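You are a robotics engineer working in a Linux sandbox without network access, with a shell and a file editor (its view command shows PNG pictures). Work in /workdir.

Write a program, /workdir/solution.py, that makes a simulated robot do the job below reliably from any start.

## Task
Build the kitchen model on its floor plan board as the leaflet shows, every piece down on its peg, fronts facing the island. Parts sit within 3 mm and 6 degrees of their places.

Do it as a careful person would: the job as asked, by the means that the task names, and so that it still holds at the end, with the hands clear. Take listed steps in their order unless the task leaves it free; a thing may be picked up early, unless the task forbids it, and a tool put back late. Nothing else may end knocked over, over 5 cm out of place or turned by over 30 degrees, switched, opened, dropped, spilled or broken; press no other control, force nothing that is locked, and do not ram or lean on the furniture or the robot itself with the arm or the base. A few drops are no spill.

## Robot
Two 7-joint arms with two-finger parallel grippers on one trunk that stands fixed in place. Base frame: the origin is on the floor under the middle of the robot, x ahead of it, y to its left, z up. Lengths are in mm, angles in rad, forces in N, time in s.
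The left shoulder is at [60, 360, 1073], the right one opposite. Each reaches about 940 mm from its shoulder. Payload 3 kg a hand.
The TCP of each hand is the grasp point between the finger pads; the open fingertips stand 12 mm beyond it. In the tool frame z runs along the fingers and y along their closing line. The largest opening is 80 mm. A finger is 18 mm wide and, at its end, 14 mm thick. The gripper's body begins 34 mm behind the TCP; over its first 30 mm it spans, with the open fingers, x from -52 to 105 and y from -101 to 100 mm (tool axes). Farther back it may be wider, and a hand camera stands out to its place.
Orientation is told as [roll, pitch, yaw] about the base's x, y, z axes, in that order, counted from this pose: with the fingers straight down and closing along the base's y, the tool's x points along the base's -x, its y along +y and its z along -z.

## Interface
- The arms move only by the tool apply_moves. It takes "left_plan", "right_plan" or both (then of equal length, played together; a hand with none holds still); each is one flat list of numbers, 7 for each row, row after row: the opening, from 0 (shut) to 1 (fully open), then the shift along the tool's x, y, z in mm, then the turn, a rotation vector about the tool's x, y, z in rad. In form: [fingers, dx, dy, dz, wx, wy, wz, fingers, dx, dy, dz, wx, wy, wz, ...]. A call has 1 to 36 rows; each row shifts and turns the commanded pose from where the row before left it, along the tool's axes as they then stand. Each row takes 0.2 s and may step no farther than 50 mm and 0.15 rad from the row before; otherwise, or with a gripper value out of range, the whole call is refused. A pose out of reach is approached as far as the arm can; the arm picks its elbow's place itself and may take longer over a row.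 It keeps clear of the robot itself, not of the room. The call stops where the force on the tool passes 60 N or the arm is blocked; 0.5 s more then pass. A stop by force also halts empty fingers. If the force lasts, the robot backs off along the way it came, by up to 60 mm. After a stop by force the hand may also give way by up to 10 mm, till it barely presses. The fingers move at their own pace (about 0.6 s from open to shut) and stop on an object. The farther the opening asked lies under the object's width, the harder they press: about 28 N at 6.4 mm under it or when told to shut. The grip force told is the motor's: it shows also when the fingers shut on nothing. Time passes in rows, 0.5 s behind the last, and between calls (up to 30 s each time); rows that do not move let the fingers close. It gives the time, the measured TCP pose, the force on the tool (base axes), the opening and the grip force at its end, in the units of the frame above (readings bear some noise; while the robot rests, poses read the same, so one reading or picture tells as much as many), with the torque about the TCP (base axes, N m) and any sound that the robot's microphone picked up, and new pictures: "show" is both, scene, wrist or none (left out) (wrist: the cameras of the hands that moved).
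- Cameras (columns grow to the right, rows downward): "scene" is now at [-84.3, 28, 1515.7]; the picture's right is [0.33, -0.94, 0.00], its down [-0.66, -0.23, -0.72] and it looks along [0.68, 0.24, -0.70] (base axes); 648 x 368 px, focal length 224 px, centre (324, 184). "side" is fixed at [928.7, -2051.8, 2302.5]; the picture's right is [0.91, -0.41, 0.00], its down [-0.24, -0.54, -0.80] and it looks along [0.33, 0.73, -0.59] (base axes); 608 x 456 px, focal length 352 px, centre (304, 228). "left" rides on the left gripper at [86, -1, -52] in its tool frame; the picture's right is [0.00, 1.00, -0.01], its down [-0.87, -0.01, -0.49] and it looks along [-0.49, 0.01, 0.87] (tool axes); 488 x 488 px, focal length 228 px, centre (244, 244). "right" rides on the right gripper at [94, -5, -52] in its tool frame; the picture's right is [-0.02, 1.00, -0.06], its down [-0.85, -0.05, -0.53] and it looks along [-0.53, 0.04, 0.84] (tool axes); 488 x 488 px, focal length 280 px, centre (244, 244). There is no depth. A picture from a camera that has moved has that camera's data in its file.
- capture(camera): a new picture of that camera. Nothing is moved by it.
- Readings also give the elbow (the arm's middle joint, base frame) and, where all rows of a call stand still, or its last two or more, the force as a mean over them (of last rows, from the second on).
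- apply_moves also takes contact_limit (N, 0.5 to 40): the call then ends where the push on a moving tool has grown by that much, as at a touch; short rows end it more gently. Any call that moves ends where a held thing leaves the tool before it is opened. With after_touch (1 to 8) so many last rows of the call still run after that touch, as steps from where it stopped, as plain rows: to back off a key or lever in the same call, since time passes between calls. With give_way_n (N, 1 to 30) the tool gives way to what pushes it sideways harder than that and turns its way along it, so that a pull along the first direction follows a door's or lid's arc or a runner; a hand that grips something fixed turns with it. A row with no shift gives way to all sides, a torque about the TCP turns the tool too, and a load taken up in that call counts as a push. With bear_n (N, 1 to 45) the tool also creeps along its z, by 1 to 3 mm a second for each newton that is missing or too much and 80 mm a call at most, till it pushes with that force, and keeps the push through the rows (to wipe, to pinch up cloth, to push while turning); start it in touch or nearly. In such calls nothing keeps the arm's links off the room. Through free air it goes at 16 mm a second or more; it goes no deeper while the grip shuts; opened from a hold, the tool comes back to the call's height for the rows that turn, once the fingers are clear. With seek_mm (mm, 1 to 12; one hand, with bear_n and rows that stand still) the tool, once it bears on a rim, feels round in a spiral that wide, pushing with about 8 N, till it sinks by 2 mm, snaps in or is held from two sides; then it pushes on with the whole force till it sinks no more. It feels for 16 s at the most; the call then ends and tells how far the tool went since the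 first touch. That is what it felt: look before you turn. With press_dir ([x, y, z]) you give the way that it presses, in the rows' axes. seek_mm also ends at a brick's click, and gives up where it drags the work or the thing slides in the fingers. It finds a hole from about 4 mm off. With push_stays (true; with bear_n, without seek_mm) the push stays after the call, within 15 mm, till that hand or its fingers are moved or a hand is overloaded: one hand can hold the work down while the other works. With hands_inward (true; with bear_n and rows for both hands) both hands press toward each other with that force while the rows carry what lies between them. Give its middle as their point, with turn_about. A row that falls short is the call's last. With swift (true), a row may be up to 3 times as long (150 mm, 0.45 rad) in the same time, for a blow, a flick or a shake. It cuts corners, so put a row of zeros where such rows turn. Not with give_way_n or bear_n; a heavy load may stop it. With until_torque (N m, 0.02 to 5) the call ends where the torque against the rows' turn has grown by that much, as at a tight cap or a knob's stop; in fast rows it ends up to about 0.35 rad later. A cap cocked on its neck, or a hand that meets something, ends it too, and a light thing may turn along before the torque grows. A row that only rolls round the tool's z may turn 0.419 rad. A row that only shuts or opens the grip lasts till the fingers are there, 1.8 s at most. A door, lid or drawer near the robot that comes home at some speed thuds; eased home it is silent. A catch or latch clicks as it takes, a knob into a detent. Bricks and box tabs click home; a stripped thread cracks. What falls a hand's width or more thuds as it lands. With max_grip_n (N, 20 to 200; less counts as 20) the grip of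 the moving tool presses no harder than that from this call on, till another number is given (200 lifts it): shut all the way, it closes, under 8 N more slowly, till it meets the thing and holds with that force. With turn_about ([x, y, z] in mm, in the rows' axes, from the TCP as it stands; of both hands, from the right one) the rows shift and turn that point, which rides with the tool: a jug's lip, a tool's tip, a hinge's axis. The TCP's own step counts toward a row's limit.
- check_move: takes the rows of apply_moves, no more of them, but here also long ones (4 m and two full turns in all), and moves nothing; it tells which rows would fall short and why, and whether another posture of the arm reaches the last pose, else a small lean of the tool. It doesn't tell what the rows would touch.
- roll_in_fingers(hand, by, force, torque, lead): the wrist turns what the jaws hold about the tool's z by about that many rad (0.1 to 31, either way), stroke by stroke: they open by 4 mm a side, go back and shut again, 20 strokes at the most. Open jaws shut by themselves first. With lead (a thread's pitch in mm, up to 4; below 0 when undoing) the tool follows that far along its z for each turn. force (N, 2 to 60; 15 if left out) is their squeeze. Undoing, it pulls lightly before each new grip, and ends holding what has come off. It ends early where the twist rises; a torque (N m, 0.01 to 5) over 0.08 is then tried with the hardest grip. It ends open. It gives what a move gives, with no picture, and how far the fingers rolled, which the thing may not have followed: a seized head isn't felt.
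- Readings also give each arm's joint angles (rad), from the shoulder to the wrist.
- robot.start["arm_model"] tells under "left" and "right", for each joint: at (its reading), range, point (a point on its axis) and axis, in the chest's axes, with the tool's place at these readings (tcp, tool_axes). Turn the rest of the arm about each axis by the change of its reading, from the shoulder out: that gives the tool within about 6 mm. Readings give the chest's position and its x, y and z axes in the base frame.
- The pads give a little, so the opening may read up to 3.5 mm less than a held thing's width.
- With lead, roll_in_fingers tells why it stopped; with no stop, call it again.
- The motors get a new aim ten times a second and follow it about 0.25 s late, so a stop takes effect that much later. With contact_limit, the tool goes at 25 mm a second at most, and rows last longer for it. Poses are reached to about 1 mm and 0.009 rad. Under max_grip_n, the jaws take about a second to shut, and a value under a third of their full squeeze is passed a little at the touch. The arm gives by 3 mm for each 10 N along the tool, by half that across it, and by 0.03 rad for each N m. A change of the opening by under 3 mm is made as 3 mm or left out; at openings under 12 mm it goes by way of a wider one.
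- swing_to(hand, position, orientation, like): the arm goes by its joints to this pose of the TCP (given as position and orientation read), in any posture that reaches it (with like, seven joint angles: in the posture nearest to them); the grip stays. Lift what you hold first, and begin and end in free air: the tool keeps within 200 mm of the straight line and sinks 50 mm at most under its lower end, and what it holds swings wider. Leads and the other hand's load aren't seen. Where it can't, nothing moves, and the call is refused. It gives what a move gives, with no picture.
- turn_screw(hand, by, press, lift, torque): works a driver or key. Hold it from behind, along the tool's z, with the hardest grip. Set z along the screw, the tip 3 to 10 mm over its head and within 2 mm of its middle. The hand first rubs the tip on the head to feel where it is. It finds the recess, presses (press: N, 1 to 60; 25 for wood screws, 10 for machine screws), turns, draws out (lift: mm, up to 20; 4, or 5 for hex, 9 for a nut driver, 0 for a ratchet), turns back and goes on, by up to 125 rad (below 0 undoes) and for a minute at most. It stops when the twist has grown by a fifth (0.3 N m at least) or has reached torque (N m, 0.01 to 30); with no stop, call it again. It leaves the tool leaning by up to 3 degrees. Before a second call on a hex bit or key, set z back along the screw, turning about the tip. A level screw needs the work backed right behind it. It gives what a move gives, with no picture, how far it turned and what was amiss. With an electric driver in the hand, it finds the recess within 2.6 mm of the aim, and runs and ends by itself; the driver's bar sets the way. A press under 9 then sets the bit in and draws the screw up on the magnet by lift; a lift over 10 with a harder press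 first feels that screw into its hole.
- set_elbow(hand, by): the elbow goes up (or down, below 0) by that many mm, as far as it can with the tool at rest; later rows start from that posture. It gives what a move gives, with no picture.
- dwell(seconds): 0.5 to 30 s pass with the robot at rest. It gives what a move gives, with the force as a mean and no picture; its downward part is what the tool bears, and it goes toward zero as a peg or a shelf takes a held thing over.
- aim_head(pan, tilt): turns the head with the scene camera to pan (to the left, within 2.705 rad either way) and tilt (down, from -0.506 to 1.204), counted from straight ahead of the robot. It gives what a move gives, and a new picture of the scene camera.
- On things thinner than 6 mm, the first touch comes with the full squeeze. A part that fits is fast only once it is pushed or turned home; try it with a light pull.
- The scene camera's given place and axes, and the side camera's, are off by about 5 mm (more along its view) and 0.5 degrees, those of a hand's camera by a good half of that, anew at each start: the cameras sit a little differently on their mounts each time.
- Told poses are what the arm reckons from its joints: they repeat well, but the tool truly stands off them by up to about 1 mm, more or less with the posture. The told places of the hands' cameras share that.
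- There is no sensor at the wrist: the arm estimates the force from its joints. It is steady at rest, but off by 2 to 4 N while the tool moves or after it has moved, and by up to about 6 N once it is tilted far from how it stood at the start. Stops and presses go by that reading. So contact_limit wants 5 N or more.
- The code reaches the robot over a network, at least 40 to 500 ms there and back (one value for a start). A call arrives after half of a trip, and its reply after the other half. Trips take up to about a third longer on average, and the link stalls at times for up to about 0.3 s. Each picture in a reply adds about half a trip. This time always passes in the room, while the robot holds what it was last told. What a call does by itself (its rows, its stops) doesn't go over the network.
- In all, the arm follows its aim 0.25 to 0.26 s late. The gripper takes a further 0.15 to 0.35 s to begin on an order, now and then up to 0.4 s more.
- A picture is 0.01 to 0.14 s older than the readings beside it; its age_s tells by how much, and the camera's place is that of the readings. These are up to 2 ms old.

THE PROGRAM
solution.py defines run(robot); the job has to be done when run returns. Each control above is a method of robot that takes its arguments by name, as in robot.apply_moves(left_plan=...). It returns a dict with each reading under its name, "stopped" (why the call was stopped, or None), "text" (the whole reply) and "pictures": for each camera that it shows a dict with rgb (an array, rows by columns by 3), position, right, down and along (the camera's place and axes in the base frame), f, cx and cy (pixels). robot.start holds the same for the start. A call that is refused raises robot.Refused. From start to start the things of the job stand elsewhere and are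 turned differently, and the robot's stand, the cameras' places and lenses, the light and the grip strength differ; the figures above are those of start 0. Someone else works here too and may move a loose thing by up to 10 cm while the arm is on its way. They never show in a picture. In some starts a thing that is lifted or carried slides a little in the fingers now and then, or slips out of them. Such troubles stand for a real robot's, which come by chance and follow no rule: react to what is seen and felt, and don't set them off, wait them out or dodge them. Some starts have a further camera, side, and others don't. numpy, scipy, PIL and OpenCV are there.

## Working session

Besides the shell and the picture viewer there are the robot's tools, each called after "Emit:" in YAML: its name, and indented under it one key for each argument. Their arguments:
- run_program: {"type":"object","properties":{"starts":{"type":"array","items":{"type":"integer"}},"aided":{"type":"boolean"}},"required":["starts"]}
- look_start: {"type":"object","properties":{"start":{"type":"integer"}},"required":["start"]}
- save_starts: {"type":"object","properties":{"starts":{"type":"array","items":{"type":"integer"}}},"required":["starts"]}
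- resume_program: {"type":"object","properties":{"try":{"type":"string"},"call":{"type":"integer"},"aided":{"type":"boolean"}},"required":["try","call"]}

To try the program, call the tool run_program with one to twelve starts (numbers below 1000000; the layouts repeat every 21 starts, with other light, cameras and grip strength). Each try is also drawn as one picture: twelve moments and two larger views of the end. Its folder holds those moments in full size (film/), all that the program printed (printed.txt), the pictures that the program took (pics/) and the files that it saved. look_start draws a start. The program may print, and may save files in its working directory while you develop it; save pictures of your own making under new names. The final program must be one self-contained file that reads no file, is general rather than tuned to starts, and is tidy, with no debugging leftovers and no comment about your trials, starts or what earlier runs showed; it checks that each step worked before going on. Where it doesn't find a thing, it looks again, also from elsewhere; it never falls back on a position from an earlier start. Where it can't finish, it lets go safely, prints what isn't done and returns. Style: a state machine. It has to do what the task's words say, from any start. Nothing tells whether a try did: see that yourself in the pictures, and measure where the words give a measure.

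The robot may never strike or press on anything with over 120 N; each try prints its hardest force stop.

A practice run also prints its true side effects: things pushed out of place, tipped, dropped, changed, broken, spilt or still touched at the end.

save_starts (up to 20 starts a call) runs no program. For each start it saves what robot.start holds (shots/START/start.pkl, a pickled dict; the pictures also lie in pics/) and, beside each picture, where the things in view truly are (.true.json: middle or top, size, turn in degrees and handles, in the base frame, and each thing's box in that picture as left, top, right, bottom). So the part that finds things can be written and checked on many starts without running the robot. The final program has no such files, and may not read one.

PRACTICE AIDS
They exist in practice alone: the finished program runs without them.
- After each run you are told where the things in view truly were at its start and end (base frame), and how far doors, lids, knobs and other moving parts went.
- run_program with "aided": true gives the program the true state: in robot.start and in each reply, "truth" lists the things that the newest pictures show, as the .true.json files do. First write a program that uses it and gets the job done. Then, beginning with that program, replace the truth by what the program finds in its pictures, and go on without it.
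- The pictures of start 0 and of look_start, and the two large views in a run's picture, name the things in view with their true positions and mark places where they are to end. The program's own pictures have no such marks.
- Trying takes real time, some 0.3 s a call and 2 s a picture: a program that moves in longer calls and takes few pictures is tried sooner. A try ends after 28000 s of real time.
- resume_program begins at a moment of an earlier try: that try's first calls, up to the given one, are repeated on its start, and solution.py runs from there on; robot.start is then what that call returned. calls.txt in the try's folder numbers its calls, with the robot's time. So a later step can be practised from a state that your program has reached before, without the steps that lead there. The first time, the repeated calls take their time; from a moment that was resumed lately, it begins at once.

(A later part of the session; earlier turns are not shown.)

View /tmp/o.png

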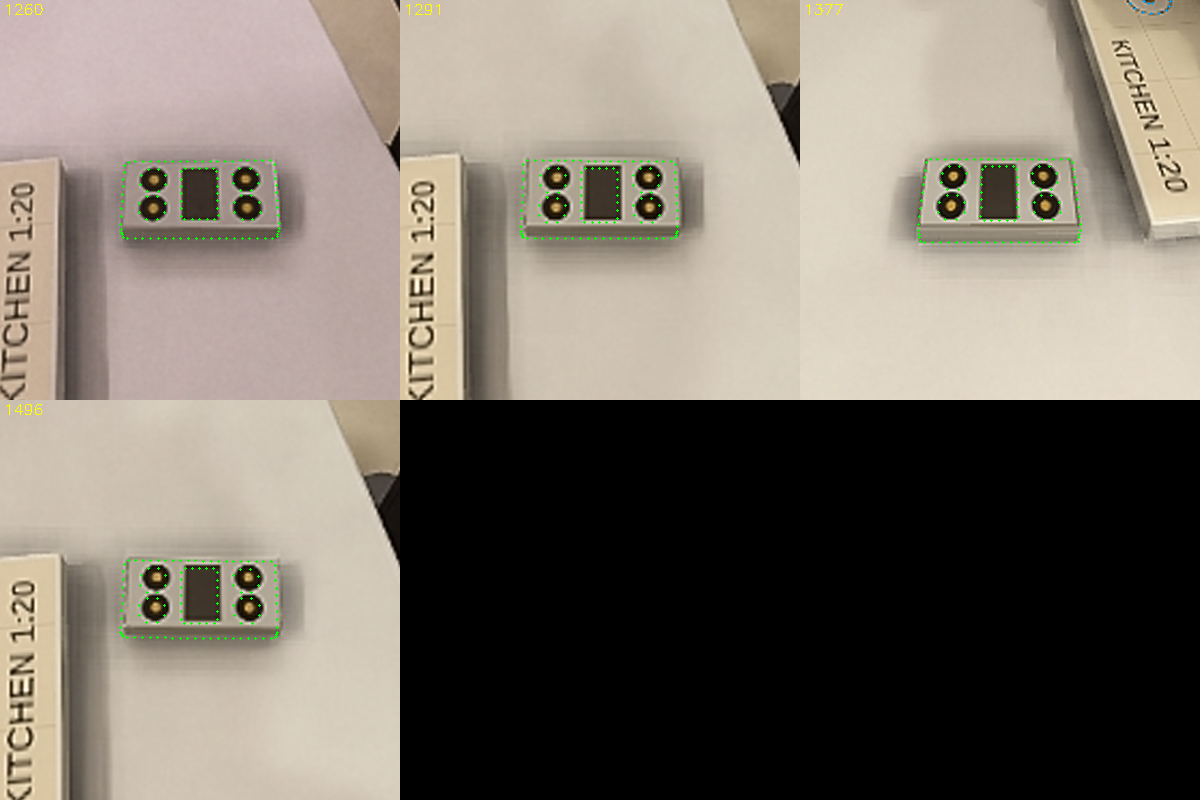

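```bash
cd /workdir/dev && cat src/50_grips.py; grep -n -A22 "^def hand_boxes" src/*.py | cut -d- -f3-
```

```text
# ---------------------------------------------------------------- grips

PAD = np.array([[x, z] for x in np.linspace(-8.5, 8.5, 18) for z in np.linspace(-5.5, 11.5, 18)])
FLIP = pose(R=rot_z(np.pi))
FINGER_PLAY = 7.0       # how much wider than a piece the fingers open at least


def grip_zones(name):
    """Pairs of opposite faces to hold a piece by: closing axis, span of the part between them, and a cost."""
    if name in CABINETS:
        half, height = CABINETS[name][0] / 2, CABINETS[name][1]
        return [(axis, (-half, half, -DEPTH / 2, DEPTH / 2, 0, height), 0) for axis in range(3)]
    if name in STOOLS:
        return [(0, (-10, 10, -12, 12, 24, 44), 0), (0, (-9.5, 9.5, -9.5, 9.5, -9, 11), 2)]
    return {"wall": [(1, (-49, 49, -22, 8, 68, TALL), 0), (1, (-49, 49, -8, 8, 0, 64), 0.3),
                     (2, (-49, 49, -22, -8, 68, TALL), 1)],
            "island": [(1, (-38, 38, -22, 22, 0, 43), 0), (0, (27.5, 38, -11, 11, 36.5, 43), 1),
                       (2, (-38, 38, -22, 22, 0, 43), 1)],
            "slab": [(0, (-17.5, 17.5, 8.5, 20.5, 10.5, 15), 0.5), (1, (-9, 9, 8.5, 20.5, 10.5, 15), 1),
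                     (1, (-9, 9, -28.5, 28.5, 1, 12), 0), (2, (-26, 26, -9, 6, 0, 10.5), 1)],
            "rest": [(1, (-52, 52, -26, 26, 0, 12), 0)],
            "hob": [(axis, (-25, 25, -12, 12, 0, 9), 0) for axis in range(3)],
            "bowl": [(0, (-9, 9, -11, 11, 1, 21), 0), (0, (-9, 9, -11, 11, -6, 14), 1)]}[name]


def turned_zones(name):
    """Each grip zone with its turn about the upright. At a pinch, a cabinet can be held across its corners."""
    zones = [(zone, np.eye(4)) for zone in grip_zones(name)]
    if name in CABINETS:
        width, height = CABINETS[name][:2]
        half = np.hypot(width, DEPTH) / 2
        zones += [((0, (-half, half, -9, 9, height - 24, height), 5), pose(R=rot_z(np.arctan2(side * DEPTH, width))))
                  for side in (-1, 1)]
    return zones


def zone_grips(axis, span):
    """Tool poses in the piece's frame that put the pads on a zone, and the share of the pad that bears."""
    plane = [i for i in range(3) if i != axis]
    low, high = span[plane].T
    spots = [[(a + b) / 2] + [end + way * inset for inset in (8, 20) if b - a > 2 * inset + 9
                              for end, way in ((a, 1), (b, -1))] for a, b in zip(low, high)]
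    for angle, spot in itertools.product(np.radians(np.arange(0, 360, 15)), itertools.product(*spots)):
        along = np.zeros(3)
        along[plane] = np.cos(angle), np.sin(angle)
        R = np.array([np.cross(np.eye(3)[axis], along), np.eye(3)[axis], along]).T
        sideways, ahead = R[plane, 0], R[plane, 2]
        beyond = 8.5 * np.abs(ahead) + 9 * np.abs(sideways) + 1 - np.where(ahead > 0, high - spot, spot - low)
        tcp = span.mean(1)
        tcp[plane] = spot - 3.5 * ahead - np.sign(ahead) * np.maximum(beyond, 0) * (
            np.abs(ahead) > np.where(high - low > (high - low).min(), 0.75, 0.45))
        pad = tcp[plane] + PAD @ [sideways, ahead]
        yield pose(tcp, R), np.all((pad > low) & (pad < high), 1).mean()


def hand_costs(arm, tools, gap, obstacles, floor):
    """How awkward each tool pose is for the arm; infinite where the hand has no room."""
    body, obstacles = arm.body(gap), obstacles + arm.other_arm.grown(10)
    hands = body.at_each(tools)
    gaps = hands.gaps(obstacles, 14.0).min(1, initial=14.0).reshape(-1, len(body))
    heights = (hands.centres[:, 2] - hands.extents()[:, 2] - floor).reshape(-1, len(body))
    fingers, rest = gaps[:, :4].min(1), np.minimum(gaps, heights)[:, 4:].min(1)
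    rest = np.minimum(rest, arm.wrist_boxes(tools).gaps(obstacles, 14.0).min(1, initial=14.0))
    span = arm.span(tools)
    costs = (2.0 * np.arccos(np.clip(-tools[:, 2, 2], -1, 1)) + np.maximum(0, 8 - fingers) / 5 + (14 - rest) / 8
             + 0.12 * arm.twist(tools) ** 2 + np.maximum(0, 20 - np.minimum(span - SPAN[0], SPAN[1] - span)) / 20)
    clear = (fingers > 0.8) & (rest > 3.5) & (heights.min(1) > 0.5)
    return np.where(clear & (tools[:, 2, 2] < -0.25) & arm.reaches(tools), costs, np.inf)


class Grips:
    """The ways to hold one piece."""

    def __init__(self, name, shape, scale):
        self.shape, self.in_row = shape, name in CABINETS
        turns, scale = (turns_alike(name), scale) if name in ORDER else (1, 1)
        self.alike = np.array([pose(R=rot_z(2 * np.pi * i / turns)) for i in range(turns)])
        rows = []
        for (axis, span, cost), turn in turned_zones(name):
            span = np.reshape(span, (3, 2)) * scale
            width = np.ptp(span[axis])
            if width < FULL_GAP - 12:
                poses, bearing = map(np.array, zip(*zone_grips(axis, span)))
                rows += [(turn @ T @ flip, width, cost + 1.5 * (1 - share / bearing.max())) for flip in (np.eye(4), FLIP)
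                         for T, share in zip(poses, bearing) if share > 0.25 * bearing.max()]
        self.poses, self.widths, self.costs = map(np.array, zip(*rows))
        self.by_corners = np.abs(self.poses[:, :3, 1]).max(1) < 0.99
        self.fitting = {}

    def fit(self, arm, down):
        """Which grips leave the hand clear of the piece itself, also as it leaves it against the way down."""
        key = arm.hand, *np.round(down * 2)
        if key not in self.fitting:
            boxes = Boxes.union(self.shape.boxes.at(pose(depth * unit(key[1:]))) for depth in (0, 20, 45))
            fits = np.zeros(len(self.poses), bool)
            for width in set(self.widths):
                pick, body = self.widths == width, arm.body(width + 6)
                gaps = body.at_each(self.poses[pick]).gaps(boxes, 4.0).min(1).reshape(-1, len(body))
                fits[pick] = (gaps[:, :4].min(1) > 0.3) & (gaps[:, 4:].min(1) > 3)
            self.fitting[key] = fits
        return self.fitting[key]

    def pad_room(self, tools, width, obstacles):
        """How far the shut pads stay from pinching the neighbours in a row of cabinets too."""
        gaps = hand_boxes(width - 4)[:2].at_each(tools).gaps(obstacles if self.in_row else Boxes(), 4.0)
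        return gaps.min(1, initial=4.0).reshape(-1, 2).min(1)

    def rate(self, arm, places, obstacles, floor, among=True):
        """The cost of each grip (infinite where the arm can't) and its tool pose, for the piece at each place.

        The places differ only by a turn about the upright.
        """
        tools = np.asarray(places)[:, None, None] @ (self.alike[:, None] @ self.poses)
        fits = np.array([self.fit(arm, -T[2, :3]) for T in places[0] @ self.alike])
        usable = fits & among & (tools[..., 2, 2] < -0.45) & (np.abs(tools[..., 2, 1]) < 0.72)
        usable[usable] = arm.reaches(tools[usable]) & arm.reaches(shifted(tools[usable], 50 * UP))
        costs = np.full(usable.shape, np.inf)
        middle = apply(places[0], self.shape.middle)
        for width in set(self.widths[usable.any((0, 1))]):
            pick = usable & (self.widths == width)
            chosen = tools[pick]
            lever = np.sum(np.cross(middle - chosen[:, :3, 3], UP) * chosen[:, :3, 1], 1)
            blind = obstacles.hide(middle + 5 * UP, (chosen @ arm.lens)[:, :3, 3])
            costs[pick] = (hand_costs(arm, chosen, width + FINGER_PLAY, obstacles, floor) + np.abs(lever) / 15 + 1.5 * blind
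                           + np.interp(self.pad_room(chosen, width, obstacles), (0.2, 3), (3, 0), np.inf))
        best = np.arange(len(places))[:, None], costs.argmin(1), np.arange(len(self.poses))
        return costs[best] + self.costs, tools[best]

    def rate_tilted(self, arm, T, tilt, obstacles, floor):
        """The same for a hand that leans sideways and tips the piece towards itself.

        It also gives the share of the tilt that the closing fingers bring about before the hand moves.
        """
        tools = T @ self.poses
        costs, shares = np.full(len(tools), np.inf), np.zeros(len(tools))
        for i in np.flatnonzero(self.fit(arm, -T[2, :3]) & (tools[:, 2, 2] < -0.6) & (np.abs(tools[:, 2, 1]) < 0.1)):
            tools[i] = self.tipped(T, tilt * np.cross(tools[i, :3, 1], UP)) @ self.poses[i]
            last = hand_costs(arm, tools[i:i + 1], self.widths[i] + FINGER_PLAY, obstacles, floor)[0]
            for share in (0, 0.14 / abs(tilt)) if np.isfinite(last) else ():
                entry, gap = self.tilting(T, self.poses[i], tools[i], self.widths[i], share)[0]
                cost = max(last, hand_costs(arm, entry[None], gap, obstacles, floor)[0]) + share
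                if (cost < costs[i] and self.far_edge(T, entry)[2] < 6
                        and arm.body(gap).at(entry).gap(self.shape.boxes.at(T), 5) > 2.5):
                    costs[i], shares[i] = cost, share
        return costs + self.costs + 1 + 5 * abs(tilt), tools, shares

    def tilting(self, T, grip, tool, width, first):
        """The tool poses and openings that tip a piece into a grip. They leave it no room to fall."""
        turn = rotvec((tool @ inv(T @ grip))[:3, :3])
        edge, stroke = self.far_edge(T, tool), []
        for share in np.linspace(first, 1, 4):
            skew = (1 - share) * np.linalg.norm(turn)
            now, last = (apply(inv(tool) @ self.tipped(T, part * turn) @ inv(T) @ tool, edge) for part in (share, 1))
            gap = width / np.cos(skew) + (12 - last[2]) * np.tan(skew) + 4
            stroke.append((tool @ pose(now - (last[0], np.sign(edge[1]) * gap / 2, last[2])), gap))
        entry = stroke[0][0]
        return [(entry, min(2 * abs(self.far_edge(T, entry)[1]) + 8, FULL_GAP))] + stroke

    def tipped(self, T, turn):
        turned = nudged(T, np.concatenate([np.zeros(3), turn]))
        return shifted(turned, (self.lowest(T) - self.lowest(turned)) * UP)

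    def far_edge(self, T, tool):
        """The point of the piece that lies farthest towards the upper finger, in the tool frame."""
        return max(apply(inv(tool) @ T, self.shape.hull), key=lambda point: point[1] * tool[2, 1])

    def lowest(self, T):
        return apply(T, self.shape.hull)[:, 2].min()


# ---------------------------------------------------------------- a wall on its face
# It is wider than the hand opens. Two fingertips on its back slide it round until one side faces the room's wall.
# Then the hand leans over, pushes it against that backstop, and wedges its lower finger under the other side,
# where the cupboards hold the plate off the table. That side rises until it stands between the fingers.

SCOOP = (   # the wall's rise and the hand's lean (degrees), how far the finger reaches under it, and the opening
    (0, 41.5, -9, FULL_GAP), (0, 41.5, 5, FULL_GAP), (4, 44, 8, FULL_GAP), (10, 46, 11, FULL_GAP),
    (17, 48, 14, FULL_GAP), (24, 48, 17, FULL_GAP), (42, 48, 19, 16))
SHOVE_HEIGHT = 10.0     # of the finger above the table, to push the wall by its side
SLIDE_GAP = 62.0
SLOPE = 0.2             # of a wall that lies on its foot and its cupboards


def face_down(T):
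    return T[2, 1] > 0.85


def lying(ahead, slope=0.0):
    """The orientation of a wall on its face whose head points that way."""
    along = np.cos(slope) * unit(ahead * [1, 1, 0]) + np.sin(slope) * UP
    across = unit(np.cross(UP, along))
    return np.column_stack([across, np.cross(along, across), along])


def sliding_holds(scale):
    """Tool poses, in the wall's frame, that have both fingertips on its back and one of them over the cupboards."""
    for heading, lean in itertools.product(np.radians(np.arange(0, 360, 30)), (0, -0.33, 0.33, -0.65, 0.65)):
        R = rot([0, heading, 0]) @ rot([np.pi / 2, 0, 0]) @ rot([0, lean, 0])
        across, along = (SLIDE_GAP / 2 + 7) * np.abs(R[[0, 2], 1])
        for x in (0, -26, 26) if across < 1 else (0,):
            spot = (x * scale, 8 * scale, min(TALL * scale - 9 - along, 92 * scale))
            yield pose(spot, R) @ pose((9 * np.sign(lean), 0, -12))


def scooping(T, scale, floor, inward, finger):
    """The tool poses and openings that raise a side of the wall with one finger, and the wall's poses on the way."""
    edge = scale * np.array([-49.0 * np.sign(T[:3, 0] @ inward), -8, 64])
    hinge = apply(T, edge) * [1, 1, 0] + 98 * scale * inward + floor * UP
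    stroke, poses = [], []
    for rise, lean, bite, gap in SCOOP:
        rise, lean = np.radians([rise, lean])
        back = 30 * scale * np.sin(rise)
        dip = (WALL_GAP - back) * np.tan(rise)
        wall = pose(hinge - back * inward - dip * UP, rot(rise * np.cross(UP, inward))) @ shifted(T, -hinge)
        normal = np.cos(lean) * inward + np.sin(lean) * UP
        normal = unit(normal - (normal @ wall[:3, 2] + 0.08 * (rise < 0.2)) * wall[:3, 2])
        across = unit(np.cross(UP, normal))
        R = np.column_stack([finger * across, finger * normal, np.cross(across, normal)])
        tool = pose(apply(wall, edge), R) @ pose((-8.5 * np.sign(R[:, 0] @ wall[:3, 2]), finger * gap / 2, bite - 12))
        lack = floor - hand_boxes(gap)[:2].at(tool).bottom()
        stroke.append((shifted(tool, (max(lack, 0) if rise else lack) * UP), gap))
        poses.append(wall)
    return stroke, np.array(poses)
src/10_shapes.py:148:def hand_boxes(gap):
    """The gripper in its tool frame, without the camera: two fingertips, two finger roots, then the body."""
    half = gap / 2
    fingers = [(-9, 9, side * half, side * (half + 14.5), -8, 12) for side in (-1, 1)]
    roots = [(-11, 11, side * (half + 7), side * (half + 27), -34, -8) for side in (-1, 1)]
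    return Boxes.spanning(*fingers, *roots, (-22, 22, -104, 103, -65, -34), (-30, 30, -106, 103, -125, -65),
                          (-53, -22, -16, 16, -82, -45), (-44, 44, -44, 44, -310, -105), (-72, 0, -76, 76, -158, -112))


def pads_shape():
    """The dark pads of the fully open fingers, in the tool frame."""
    shape = Shape(1.5)
    for side in (-1, 1):
        shape.prism(rectangle(16.3, 8.9, 0, 44.25 * side), -5.1, 10.6, "dark", upper=rectangle(16.3, 10.5, 0, 45.03 * side))
    return shape


def hand_screen(gap):
    """What the gripper hides from its own camera."""
    return hand_boxes(gap)[:5].grown(2.5)
```

```bash
cd /workdir/dev && cat src/65_plan.py
```

```text
# ---------------------------------------------------------------- planning

STOP_COST, BLOCKER_COST = 4.0, 6.0      # of setting a piece down on the way, and of moving another one aside


class State(enum.Enum):
    OVERVIEW = enum.auto()      # find the table and the board
    CALIBRATE = enum.auto()     # measure the board and the hands' cameras
    SEARCH = enum.auto()        # look for what is missing or in doubt
    CHOOSE = enum.auto()        # plan the next move
    REACH = enum.auto()         # go above the piece and see that all is in place
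    SLIDE = enum.auto()         # draw a wall that lies on its face to where it can be taken
    SHOVE = enum.auto()         # push that wall against the room's wall
    SCOOP = enum.auto()         # take it up by one side
    GRASP = enum.auto()         # take the piece and lift it
    CARRY = enum.auto()         # bring it above its seat or a free place
    SEAT = enum.auto()          # lower it on its peg
    SET_DOWN = enum.auto()      # lower it on a free place
    RELEASE = enum.auto()       # let go and see how it stands
    RECOVER = enum.auto()       # free the hand after a trouble
    INSPECT = enum.auto()       # look the whole model over
    FINISH = enum.auto()        # take the hands away and report


@dataclasses.dataclass
class Move:
    """One pick and place or, without a grip, a push."""

    action: State               # what the hand does once it has reached the piece
    name: str
    arm: Arm
    stroke: list                # tool poses and openings, from where the fingers go down to where they shut
    width: float = 0.0
    grip: np.ndarray = None     # the tool pose in the piece's frame
    target: np.ndarray = None   # where the piece is set down, if not on its seat
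    turn: np.ndarray = None     # how it is turned on its seat, if it fits in several ways
    settles: bool = False       # whether it may tip or roll when it is let go

    entry = property(lambda self: self.stroke[0][0])
    opening = property(lambda self: self.stroke[0][1])
    tools = property(lambda self: [tool for tool, _ in self.stroke])
    tool = property(lambda self: self.stroke[-1][0])


class Planner:
    """Finds the next move for a piece. Its lists of grips hold the left arm's, then the right arm's."""

    def __init__(self, scene, arms):
        self.scene, self.arms = scene, arms
        self.grips = {name: Grips(name, scene.kit[name], scene.scale) for name in PIECES}
        self.setbacks = []      # hands and tool poses that didn't work out, each with a cost

    def rate(self, name, places, obstacles, among=True):
        among = np.split(np.broadcast_to(among, 2 * len(self.grips[name].poses)), 2)
        rated = [self.grips[name].rate(arm, places, obstacles, self.scene.floor, pick)
                 for arm, pick in zip(self.arms, among)]
        return (np.hstack([costs + self.reluctance(arm, tools) for arm, (costs, tools) in zip(self.arms, rated)]),
                np.hstack([tools for _, tools in rated]))

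    def reluctance(self, arm, tools):
        """What earlier setbacks add to the cost of the tool poses; too many rule them out."""
        total = sum((cost * ramp(np.linalg.norm((tools - tool) * [90, 90, 90, 1], axis=(-2, -1)), 40, 10)
                     for hand, tool, cost in self.setbacks if hand == arm.hand), np.zeros(tools.shape[:-2]))
        return np.where(total > 16, np.inf, total)

    def fixtures(self, name):
        """What will be in the way for certain when it is the piece's turn."""
        scene = self.scene
        return scene.things(name, *scene.loose()) + Boxes.union(
            scene.boxes(other, scene.seat(other)) for other in earlier(name) if other not in scene.seated)

    def picks(self, name, obstacles, tilting):
        """The cost of each grip where the piece is now, its tool pose and, if tilted, the fingers' share of the tilt."""
        T, grips = self.scene.poses[name], self.grips[name]
        costs, tools = (rows[0] for rows in self.rate(name, [T], obstacles))
        shares = np.zeros(len(costs))
        for tilt in (-0.2, 0.2, -0.35, 0.35, -0.52, 0.52) if tilting else ():
            rated = [grips.rate_tilted(arm, T, tilt, obstacles, self.scene.floor) for arm in self.arms]
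            tilted, ends, firsts = map(np.concatenate, zip(*rated))
            tilted += np.concatenate([self.reluctance(arm, part[1]) for arm, part in zip(self.arms, rated)])
            better = tilted < costs
            costs[better], tools[better], shares[better] = tilted[better], ends[better], firsts[better]
        return costs, tools, shares

    def hindrance(self, name, points):
        """How much the piece, left at each point, would be in the way of those that come before it."""
        scene, total = self.scene, np.zeros(len(points))
        for other in earlier(name):
            if other in scene.loose():
                for T in (scene.poses[other], scene.seat(other)):
                    higher = scene.floor + scene.kit[name].size[2] > scene.boxes(other, T).top() + 20
                    total += ramp(np.linalg.norm(points[:, :2] - T[:2, 3], axis=1), 165 if higher else 80, 60)
        return 2 * total

    def spots(self, name, count, staying):
        """Free points of the table or the board to set a piece down on, and a cost for each."""
        scene, shape = self.scene, self.scene.kit[name]
        radius = np.linalg.norm(shape.size[:2]) / 2
        half = np.array(TABLE_SIZE) / 2 - radius - 20
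        points = apply(scene.table, level_grid(-half, half, 15, 0)).reshape(-1, 3)
        points[:, 2] = scene.floor_at(points)
        rim = np.abs((np.abs(apply(inv(scene.board), points)[:, :2]) - scene.kit["board"].size[:2] / 2).max(1))
        things = scene.screens(name) + scene.boxes("board")[1:] + ROOM.at(scene.table)
        room = np.minimum(things.distances(points + 4 * UP), rim + 4) - radius
        heads = things.distances(points + (shape.size[2] + 36) * UP)
        tools = np.array([pose(point + shape.size[2] * UP, FINGERS_DOWN) for point in points])
        reach = sum(ramp(arm.span(tools), SPAN[1] + 60, SPAN[1] - 10) for arm in self.arms)
        detour = sum(np.linalg.norm(points - T[:3, 3], axis=1) for T in (scene.poses[name], scene.seat(name)))
        edge = ramp((np.abs(apply(inv(scene.table), points)[:, :2]) - half).max(1), -60, 0)
        costs = ramp(room, 35, 8) + edge + detour / 500 + staying * self.hindrance(name, points)
        order = np.where((room > 8) & (reach > 0), costs + 2 * ramp(heads, 120, 40) - reach, np.inf)
        for _ in range(count):
            i = order.argmin()
            if np.isfinite(order[i]):
                yield points[i], costs[i]
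            order[np.linalg.norm(points - points[i], axis=1) < 65] = np.inf

    def places(self, name, turns, count, avoid=None):
        """For each free point and each way to rest there: the piece's poses, turned all round, and their cost."""
        scene, shape = self.scene, self.scene.kit[name]
        others = scene.screens(name) + scene.boxes("board")[1:] + (avoid or Boxes()).grown(8)
        for (point, cost), R in itertools.product(self.spots(name, count, avoid is not None), turns):
            alike = turns_alike(name) if abs(R[2, 2]) > 0.99 else 1
            turned = [shape.resting(rot_z(yaw) @ R, point) for yaw in np.arange(0, 6.2 / alike, np.pi / 6)]
            nearby = others + scene.boxes("board")[:int(point[2] < scene.floor + 1)]
            turned = [T for T in turned if shape.boxes.at(T).gap(nearby, 10) > 8]
            if turned:
                yield turned, cost + STOP_COST

    def stops(self, name, count, among, avoid):
        """Places to stand a piece at, the cost of each, and the cost of each grip there."""
        places, costs, rows = [], [], [np.zeros((0, 2 * len(self.grips[name].poses)))]
        for turned, cost in self.places(name, [np.eye(3)], count, avoid):
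            places, costs = places + turned, costs + [cost] * len(turned)
            rows.append(self.rate(name, turned, self.scene.things(name), among)[0])
        return places, np.array(costs), np.concatenate(rows)

    def route(self, name, picks, seats, avoid):
        """The first move of the cheapest way to the seat or, with boxes to avoid, to a place clear of them."""
        costs, tools, shares = picks
        to_go, targets = np.where(avoid is None, seats, np.inf), [None] * len(seats)
        handy = cheapest(costs) | cheapest(seats)
        for count, among in ((14, handy), (5, True)):
            if (costs + to_go).min() < (7 if among is handy else np.inf):
                break
            places, extras, table = self.stops(name, count, among, avoid)
            if not places:
                continue
            later = np.minimum((table + seats).min(1), table.min(1) + 2 * STOP_COST + 2)
            values = extras + np.where(avoid is None, np.inf, later)
            for _ in range(3):
                values = np.minimum(values, (table + to_go).min(1) + extras)
                options = table + values[:, None]
                for i in np.flatnonzero(options.min(0) < to_go):
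                    to_go[i], targets[i] = options[:, i].min(), places[options[:, i].argmin()]
        i = (costs + to_go).argmin()
        log("route", name, costs[i], to_go[i])  #DEV
        return self.move(name, i, tools[i], shares[i], targets[i]) if np.isfinite(costs[i] + to_go[i]) else None

    def move(self, name, i, tool, share, target):
        """The move with the grip of that number."""
        scene, grips = self.scene, self.grips[name]
        side, number = divmod(i, len(grips.poses))
        arm, width = self.arms[side], grips.widths[number]
        grip = min(grips.alike @ grips.poses[number], key=lambda grip: apart(scene.poses[name] @ grip, tool)[1])
        place = scene.seat(name) if target is None else target
        end = self.rate(name, [place], scene.things(name), np.arange(2 * len(grips.poses)) == i)[1][0, i] @ inv(grip)
        tilt = apart(scene.poses[name] @ grip, tool)[1]
        stroke = (grips.tilting(scene.poses[name], grip, tool, width, share) if tilt > 0.1
                  else [(tool, self.opening(name, arm, tool, width))])
        log("move", name, arm.hand, "tool", tool[:3, 3], tool[:3, 2], width, stroke[0][1], "grip", grip[:3, 3], "to", end[:3, 3], target is None, tilt)  #DEV
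        return Move(State.GRASP, name, arm, stroke, width, grip, None if target is None else end, inv(place) @ end)

    def opening(self, name, arm, tool, width):
        """How far the fingers have room to open round a piece."""
        room = arm.body(width + FINGER_PLAY)[:4].at(tool).gap(self.scene.screens(name) + ROOM.at(self.scene.table))
        return min(FULL_GAP, width + FINGER_PLAY + np.clip(room - 3, 0, 10))

    def has_room(self, move, tool):
        hand = move.arm.body(move.width + FINGER_PLAY - 2).at(tool) + move.arm.wrist_boxes(tool[None])
        things = self.scene.things(move.name)
        return (hand.gap(things) > -0.5 and move.arm.reaches(tool, -3)
                and self.grips[move.name].pad_room(tool[None], move.width, things)[0] > -0.5)

    def approach(self, name, T, load):
        """The level shift that keeps a load best off its neighbours at a place, and the rise that takes it above them."""
        others = self.scene.screens(name)
        shifts = [np.zeros(3), *lifted(circle(6, sides=8), 0) @ self.scene.board[:3, :3].T]
        aside = max(shifts, key=lambda shift: load.at(pose(shift + 14 * UP)).gap(others, 7))
        near = self.scene.boxes(name, T).gaps(others, 25).min(0) < 22
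        return aside, others[near].top() + 12 - self.scene.boxes(name, T).bottom() if near.any() else 0

    def way_in(self, move):
        """The journey of the empty hand to above the piece."""
        body = move.arm.body(move.opening)
        above = move.arm.within_reach(shifted(move.entry, max(self.scene.rise_to_clear(body.at(move.entry)), 40) * UP))
        return Journey(above, body, self.scene.things() + self.scene.top(), (*move.arm.sweep(above, move.entry), *move.tools),
                       self.scene.headroom())

    def goal(self, move, held):
        """The tool pose that has the held piece at its target."""
        return (self.scene.seat(move.name) @ move.turn if move.target is None else move.target) @ inv(held)

    def load(self, move, held):
        """The hand with the held piece, in the tool frame."""
        return move.arm.body(move.width) + self.scene.boxes(move.name, held)

    def sag(self, move, held, tool):
        """How far the held piece could slide down in the fingers at that tool pose."""
        return sag_of(self.scene.kit[move.name], held, -tool[2, :3])

    def lift(self, move, held, tool):
        return move.arm.within_reach(shifted(tool, (self.sag(move, held, tool) + 14) * UP))

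    def way_over(self, move, held, high):
        """The journey of the held piece to just above its peg, or so high that it clears all even if it slides."""
        scene, goal, load = self.scene, self.goal(move, held), self.load(move, held)
        aside, rise = self.approach(move.name, goal @ held, load.at(goal))
        height = peg_height(move.name) * scene.scale + 6
        if high:
            sag = self.sag(move, held, goal)
            height = max(rise, height) + max(sag, 12)
            load += scene.boxes(move.name, shifted(held, -sag * goal[2, :3])).grown(-3)
        hover = move.arm.within_reach(shifted(goal, aside + height * UP))
        return Journey(hover, load, scene.things(move.name) + scene.top(), (goal,))

    def feasible(self, move):
        """Rehearses a move; what the arm can't do is noted as a setback."""
        arm, joints = move.arm, move.arm.joints
        journeys = [(arm.aim, self.way_in(move))]
        if move.action is State.GRASP:
            held = inv(move.grip)
            journeys.append((self.lift(move, held, move.tool), self.way_over(move, held, True)))
        for start, journey in journeys:
            joints = arm.rehearse(joints, start, journey)
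            if joints is None:
                log("infeasible", six(journey.beyond[-1]))  #DEV
                self.setbacks += [(arm.hand, journey.beyond[-1], 30.0), (arm.hand, move.tool, 2.0)]
                return False
        return True

    def refuge(self, move, held):
        """A place close by to set the held piece down at."""
        scene, name, options = self.scene, move.name, []
        now = move.arm.tool @ held
        for T, cost in self.places(name, standing_turns(name), 6):
            tools = (np.array(T)[:, None] @ self.grips[name].alike @ inv(held)).reshape(-1, 4, 4)
            for rise in (0, 5):
                costs = hand_costs(move.arm, shifted(tools, rise * UP), move.width + FINGER_PLAY, scene.things(name), scene.floor)
                costs += cost + rise + 3 * (not upright(T[0])) + self.reluctance(move.arm, tools)
                options.append((costs.min(), tools[costs.argmin()] @ held))
        cost, place = min(options, key=lambda option: option[0], default=(np.inf, now))
        if not np.isfinite(cost):
            raise Trouble(f"there is no place to set the {name} down")
        return place

    def rough_picks(self, name):
        """Moves that take a piece, even close to the room's wall or askew so that the fingers turn it; with their costs."""
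        scene, grips = self.scene, self.grips[name]
        things = scene.things(name)[1:] + ROOM[:1].at(scene.table).grown(-18)
        for skew, rise, arm in itertools.product((0, -0.25, 0.25, -0.5, 0.5, -0.7, 0.7), (0, 3, 5), self.arms):
            T = nudged(scene.poses[name], np.array([0, 0, 0, 0, 0, skew]), scene.middle(name))
            (costs,), (tools,) = grips.rate(arm, [shifted(T, rise * UP)], things, scene.floor, ~grips.by_corners | (not skew))
            for i in np.flatnonzero(np.isfinite(costs)):
                gap = min(FULL_GAP, grips.widths[i] + FINGER_PLAY + 45 * abs(skew))
                move = Move(State.GRASP, name, arm, [(tools[i], gap)], grips.widths[i], inv(T) @ tools[i])
                if not skew or arm.body(gap).at(tools[i]).gap(things + scene.boxes(name), 3) > 1:
                    yield costs[i] + 25 * abs(skew) + rise / 2 + self.reluctance(arm, tools[i]), move

    def salvage(self, name):
        """The move that brings a piece into the open, and lets it settle there from as near upright as the hand can."""
        scene, shape, options = self.scene, self.scene.kit[name], []
        play = min(0.35, 0.5 * shape.size[:2].min() / shape.size[2])
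        for (cost, move), lean in itertools.product(self.rough_picks(name), np.radians(np.arange(-75, 76, 5))):
            T = shape.resting(rot([0, lean, 0]) @ FINGERS_DOWN @ move.grip[:3, :3].T, 0 * UP)
            tilt = np.arccos(np.clip(T[2, 2], -1, 1))
            if min(tilt, abs(tilt - np.pi / 2)) < play and move.arm.body(move.width)[4:].at(T @ move.grip).bottom() > 1:
                options += [(cost + 15 * tilt, move, T)] * bool(np.isfinite(cost))
        points, things = [point for point, _ in self.spots(name, 5, False)], scene.things(name)
        for _, move, T in sorted(options, key=lambda option: option[0])[:300]:
            rise = max(0, 1 - move.arm.body(move.width).at(T @ move.grip).bottom())
            places = np.array([pose(point + rise * UP, rot_z(yaw)) @ T for point in points for yaw in np.arange(12) * np.pi / 6])
            costs = (hand_costs(move.arm, places @ move.grip, move.width + FINGER_PLAY, things, scene.floor)
                     + self.reluctance(move.arm, places @ move.grip))
            costs[shape.boxes.at_each(places).gaps(things, 9).reshape(len(places), -1).min(1) < 8] = np.inf
            if rise < 6 and np.isfinite(costs).any():
                log("move", name, move.arm.hand, "tool", move.tool[:3, 3], move.tool[:3, 2], move.width, move.opening, "salvage", _, six(places[costs.argmin()]), np.degrees(np.arccos(min(1, T[2, 2]))))  #DEV
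                return dataclasses.replace(move, target=places[costs.argmin()], settles=True)
        return None

    def hand_room(self, arm, stroke):
        return Boxes.union(arm.body(gap).at(tool) + arm.wrist_boxes(tool[None]) for tool, gap in stroke)

    def scoop(self, T, finger):
        """The move that scoops the wall up where it lies against the room's wall, and the wall's poses on the way."""
        scene = self.scene
        stroke, poses = scooping(T, scene.scale, scene.floor, scene.table[:3, 1], finger)
        return Move(State.SCOOP, "wall", self.arms[0], stroke, 16 * scene.scale, inv(poses[-1]) @ stroke[-1][0]), poses

    def shoves(self, T, margin=0):
        """The moves that push the wall from that pose to be scooped up, each with its cost and the room that it needs."""
        scene, shape, arm, options = self.scene, self.scene.kit["wall"], self.arms[0], []
        way, distance = scene.table[:3, 1], scene.to_backstop(shape.boxes.at(T))
        obstacles = (scene.screens(*scene.loose()) + scene.boxes("board") + ROOM[1:].at(scene.table)).grown(margin)
        for finger in (-1, 1) if abs(T[:3, 0] @ way) > np.cos(0.16) and distance < 125 else ():
            scoop, poses = self.scoop(scene.berth(apply(T, shape.middle) + distance * way, T[:3, 2]), finger)
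            lead = np.min(apply(T, shape.hull) @ way) - np.min(apply(poses[0], shape.hull) @ way) - 3
            stroke = [(shifted(scoop.entry, ahead * way + SHOVE_HEIGHT * UP), FULL_GAP) for ahead in np.linspace(lead, 20, 5)]
            cost = max(hand_costs(arm, tool[None], gap, obstacles, scene.floor - 3)[0] for tool, gap in stroke + scoop.stroke)
            move, room = Move(State.SHOVE, "wall", arm, stroke), shape.boxes.at_each(np.array([T, *poses]))
            move.note = "scoop", finger, round(distance), round(arm.span(scoop.tool))  #DEV
            if room.gap(obstacles) > 1:
                options.append((cost + distance / 60 + self.reluctance(arm, move.tool) + self.reluctance(arm, scoop.tool),
                                move, room + self.hand_room(arm, stroke + scoop.stroke)))
        return [option for option in options if np.isfinite(option[0])]

    def berths(self, margin):
        """Level poses of the wall from which it can be shoved and scooped up, with the cost and the room of that."""
        scene = self.scene
        for x, distance, head in itertools.product(range(-210, 241, 30), (45, 70, 100), (-1, 1)):
            point = apply(scene.table, (x, BACKSTOP - distance - scene.kit["wall"].size[0] / 2, 0))
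            level, resting = (scene.berth(point, head * scene.table[:3, 0], slope) for slope in (0, SLOPE))
            for cost, _, room in sorted(self.shoves(resting, margin), key=lambda option: option[0])[:1]:
                yield level, cost, room

    def slide_ways(self, start, goal):
        """The best ways for the wall from start to goal, each with its cost. Its cupboards would drag its rest along."""
        scene, shape = self.scene, self.scene.kit["wall"]
        ways, middle = [], pose(shape.middle)
        for aside in lifted(np.vstack([(0, 0), circle(50, sides=12), circle(100, sides=12)]), 0):
            corners = np.array([start, shifted(start, aside), goal]) @ middle
            ways.append([between(a, b, share) for a, b, count in zip(corners, corners[1:], (4, 9))
                         for share in np.linspace(0, 1, count)])
        steps = np.linalg.norm(np.gradient(np.array(ways)[..., :3, 3], axis=1), axis=2)
        ways = np.array(ways) @ inv(middle)
        swept = shape.boxes.at_each(ways.reshape(-1, 4, 4))
        rest, others = (swept.gaps(boxes, 8).min(1, initial=8).reshape(*steps.shape, -1) for boxes in (
            scene.pieces(*ORDER), scene.things("rest", *scene.loose())))
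        costs = np.sum(steps * (1 + (8 - rest) @ [0.5, 1.5]), 1) / 200
        costs[others.min((1, 2)) < min(others[0, 0].min() - 1, 4)] = np.inf
        return [(ways[i], costs[i]) for i in np.argsort(costs)[:3] if np.isfinite(costs[i])]

    def slides(self, T, obstacles):
        """The moves that slide the wall to where it can be scooped up, each with its cost and the room that it needs."""
        scene, shape, arm, options = self.scene, self.scene.kit["wall"], self.arms[0], []
        under = scene.middle("wall") * [1, 1, 0] + scene.floor * UP
        start = shape.resting(lying(T[:3, 2]), under)
        holds = np.array(list(sliding_holds(scene.scale)))
        holds = holds[np.argsort(hand_costs(arm, start @ holds, SLIDE_GAP, obstacles, scene.floor))[:36]]
        tips = np.array([apply(start @ hold, [(0, y, 12) for y in (-38, 38)]) for hold in holds])
        on_rest = ramp(scene.pieces(*ORDER).distances(tips.reshape(-1, 3)), 60, 15).reshape(-1, 2).max(1)
        for goal, later, room in list(self.berths(12)) or self.berths(0):
            for way, cost in self.slide_ways(start, goal):
                tools = way @ holds[:, None]
                usable = arm.reaches(tools).all(1) & (np.abs(np.diff(arm.lean_and_heading(tools)[1])).max(1) < 1)
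                if usable.any():
                    tools = tools[usable]
                    costs = hand_costs(arm, tools.reshape(-1, 4, 4), SLIDE_GAP, obstacles, scene.floor).reshape(len(tools), -1)
                    costs = costs.max(1) + 3 * on_rest[usable] + self.reluctance(arm, tools[:, -1])
                    move = Move(State.SLIDE, "wall", arm, [(tool, SLIDE_GAP) for tool in tools[costs.argmin()]])
                    move.note = "slide", round(later, 1), round(cost, 1), costs.min().round(1); move.way = way  #DEV
                    options.append((later + cost + costs.min(), move,
                                    room + shape.boxes.at_each(way) + self.hand_room(arm, move.stroke)))
        return [option for option in options if np.isfinite(option[0])]

    def raise_wall(self, waiting):
        """The next move towards getting the wall off its face."""
        T, fixed = self.scene.poses["wall"], self.scene.things(*self.scene.loose())
        options = [(cost, move, self.touching(room, "wall"), room)
                   for cost, move, room in self.shoves(T) or self.slides(T, fixed)]
        for _, move, names, room in sorted(options, key=lambda option: option[0] + len(option[2]))[:6]:
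            log("tipping", _, move.note, names)  #DEV
            move = self.clearing([(names, room)], waiting) if names else move
            if move:
                return move
        return None

    def put_back(self):
        """The move that returns the wall's rest to its place, if it has been dragged along."""
        now, place = self.scene.poses.get("rest"), self.scene.rest_place
        if now is None or place is None:
            return None
        place = min(place, place @ FLIP, key=lambda T: apart(now, T)[1])
        distance, angle = apart(now, place)
        log("rest off", distance, angle)  #DEV
        (picks, tools), (ends, _) = (self.rate("rest", [T], self.scene.things("rest")) for T in (now, place))
        if (distance < 30 and angle < 0.3) or not np.isfinite(picks + ends).any():
            return None
        i = (picks + ends).argmin()
        return self.move("rest", i, tools[0, i], 0, place)

    def blockers(self, name, costs, tools):
        """For the grips that the fewest loose pieces stand in the way of: those pieces and the room the hand needs."""
        scene, grips, options = self.scene, self.grips[name], {}
        for i in np.argsort(costs)[:min(150, np.isfinite(costs).sum())]:
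            side, grip = divmod(i, len(grips.poses))
            arm = self.arms[side]
            hand = arm.body(grips.widths[grip] + FINGER_PLAY).at(tools[i]) + arm.wrist_boxes(tools[i:i + 1])
            names = self.touching(hand, name)
            options.setdefault(names, (costs[i] + BLOCKER_COST * (len(names) + ("wall" in names)), names, hand))
        return [option[1:] for option in sorted(options.values(), key=lambda option: option[0])[:4]]

    def touching(self, boxes, name):
        return tuple(other for other in self.scene.loose() if other != name and self.scene.boxes(other).gap(boxes, 6) < 4)

    def clearing(self, options, waiting):
        """A move that takes a piece out of the room that a hand needs."""
        for names, room in options if len(waiting) < 4 else ():
            for name in names if not set(names) & set(waiting) else ():
                move = self.plan(name, room, waiting)
                if move:
                    return move
        return None

    def plan(self, name, avoid=None, waiting=()):
        """The next move towards seating a piece or, with boxes to avoid, towards leaving it clear of them."""
        scene, waiting = self.scene, (*waiting, name)
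        things, fixed = scene.things(name), scene.things(name, *scene.loose())
        seats = self.rate(name, [scene.seat(name)], things if avoid is None else self.fixtures(name))[0][0]
        seats += 3 * STOP_COST * np.tile(self.grips[name].by_corners, 2)
        if avoid is None:
            room = scene.boxes(name, scene.seat(name))
            if self.touching(room, name):
                return self.clearing([(self.touching(room, name), room)], waiting)
            if not np.isfinite(seats).any():
                costs, tools = self.rate(name, [scene.seat(name)], fixed)
                return self.clearing(self.blockers(name, costs[0], tools[0]), waiting)
        if name == "wall" and face_down(scene.poses[name]):
            return self.raise_wall(waiting)
        for tilting in (False, True):
            picks = self.picks(name, things, tilting)
            move = np.isfinite(picks[0]).any() and self.route(name, picks, seats, avoid)
            move = move or self.clearing(self.blockers(name, *self.picks(name, fixed, tilting)[:2]), waiting)
            if move:
                return move
        return self.salvage(name) if avoid is None else None

    def proposal(self, via_table):
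        """Frees what the next piece would shut in, then goes on with that piece, if wanted by way of a free place."""
        scene, name = self.scene, self.scene.next_piece()
        fixed = scene.things(*scene.loose())
        built = fixed + scene.boxes(name, scene.seat(name))
        for other in scene.loose():
            if other != name and np.linalg.norm(scene.middle(other) - scene.seat(name)[:3, 3]) < 350:
                before, after = (self.picks(other, things, False)[0].min() for things in (fixed, built))
                move = after > max(before + 1, 5) and self.plan(other, scene.boxes(other).grown(30))
                if move:
                    return move
        via_table &= upright(scene.poses[name])
        return via_table and self.plan(name, scene.boxes(name).grown(30)) or self.plan(name)

    def next_move(self, via_table=False):
        for _ in range(24):
            move = self.proposal(via_table)
            if not move or self.feasible(move):
                return move
        return None


def cheapest(costs, count=16):
    """Marks each arm's cheapest grips."""
    return np.concatenate([part <= np.sort(part)[count] for part in np.split(costs, 2)]) & np.isfinite(costs)
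```

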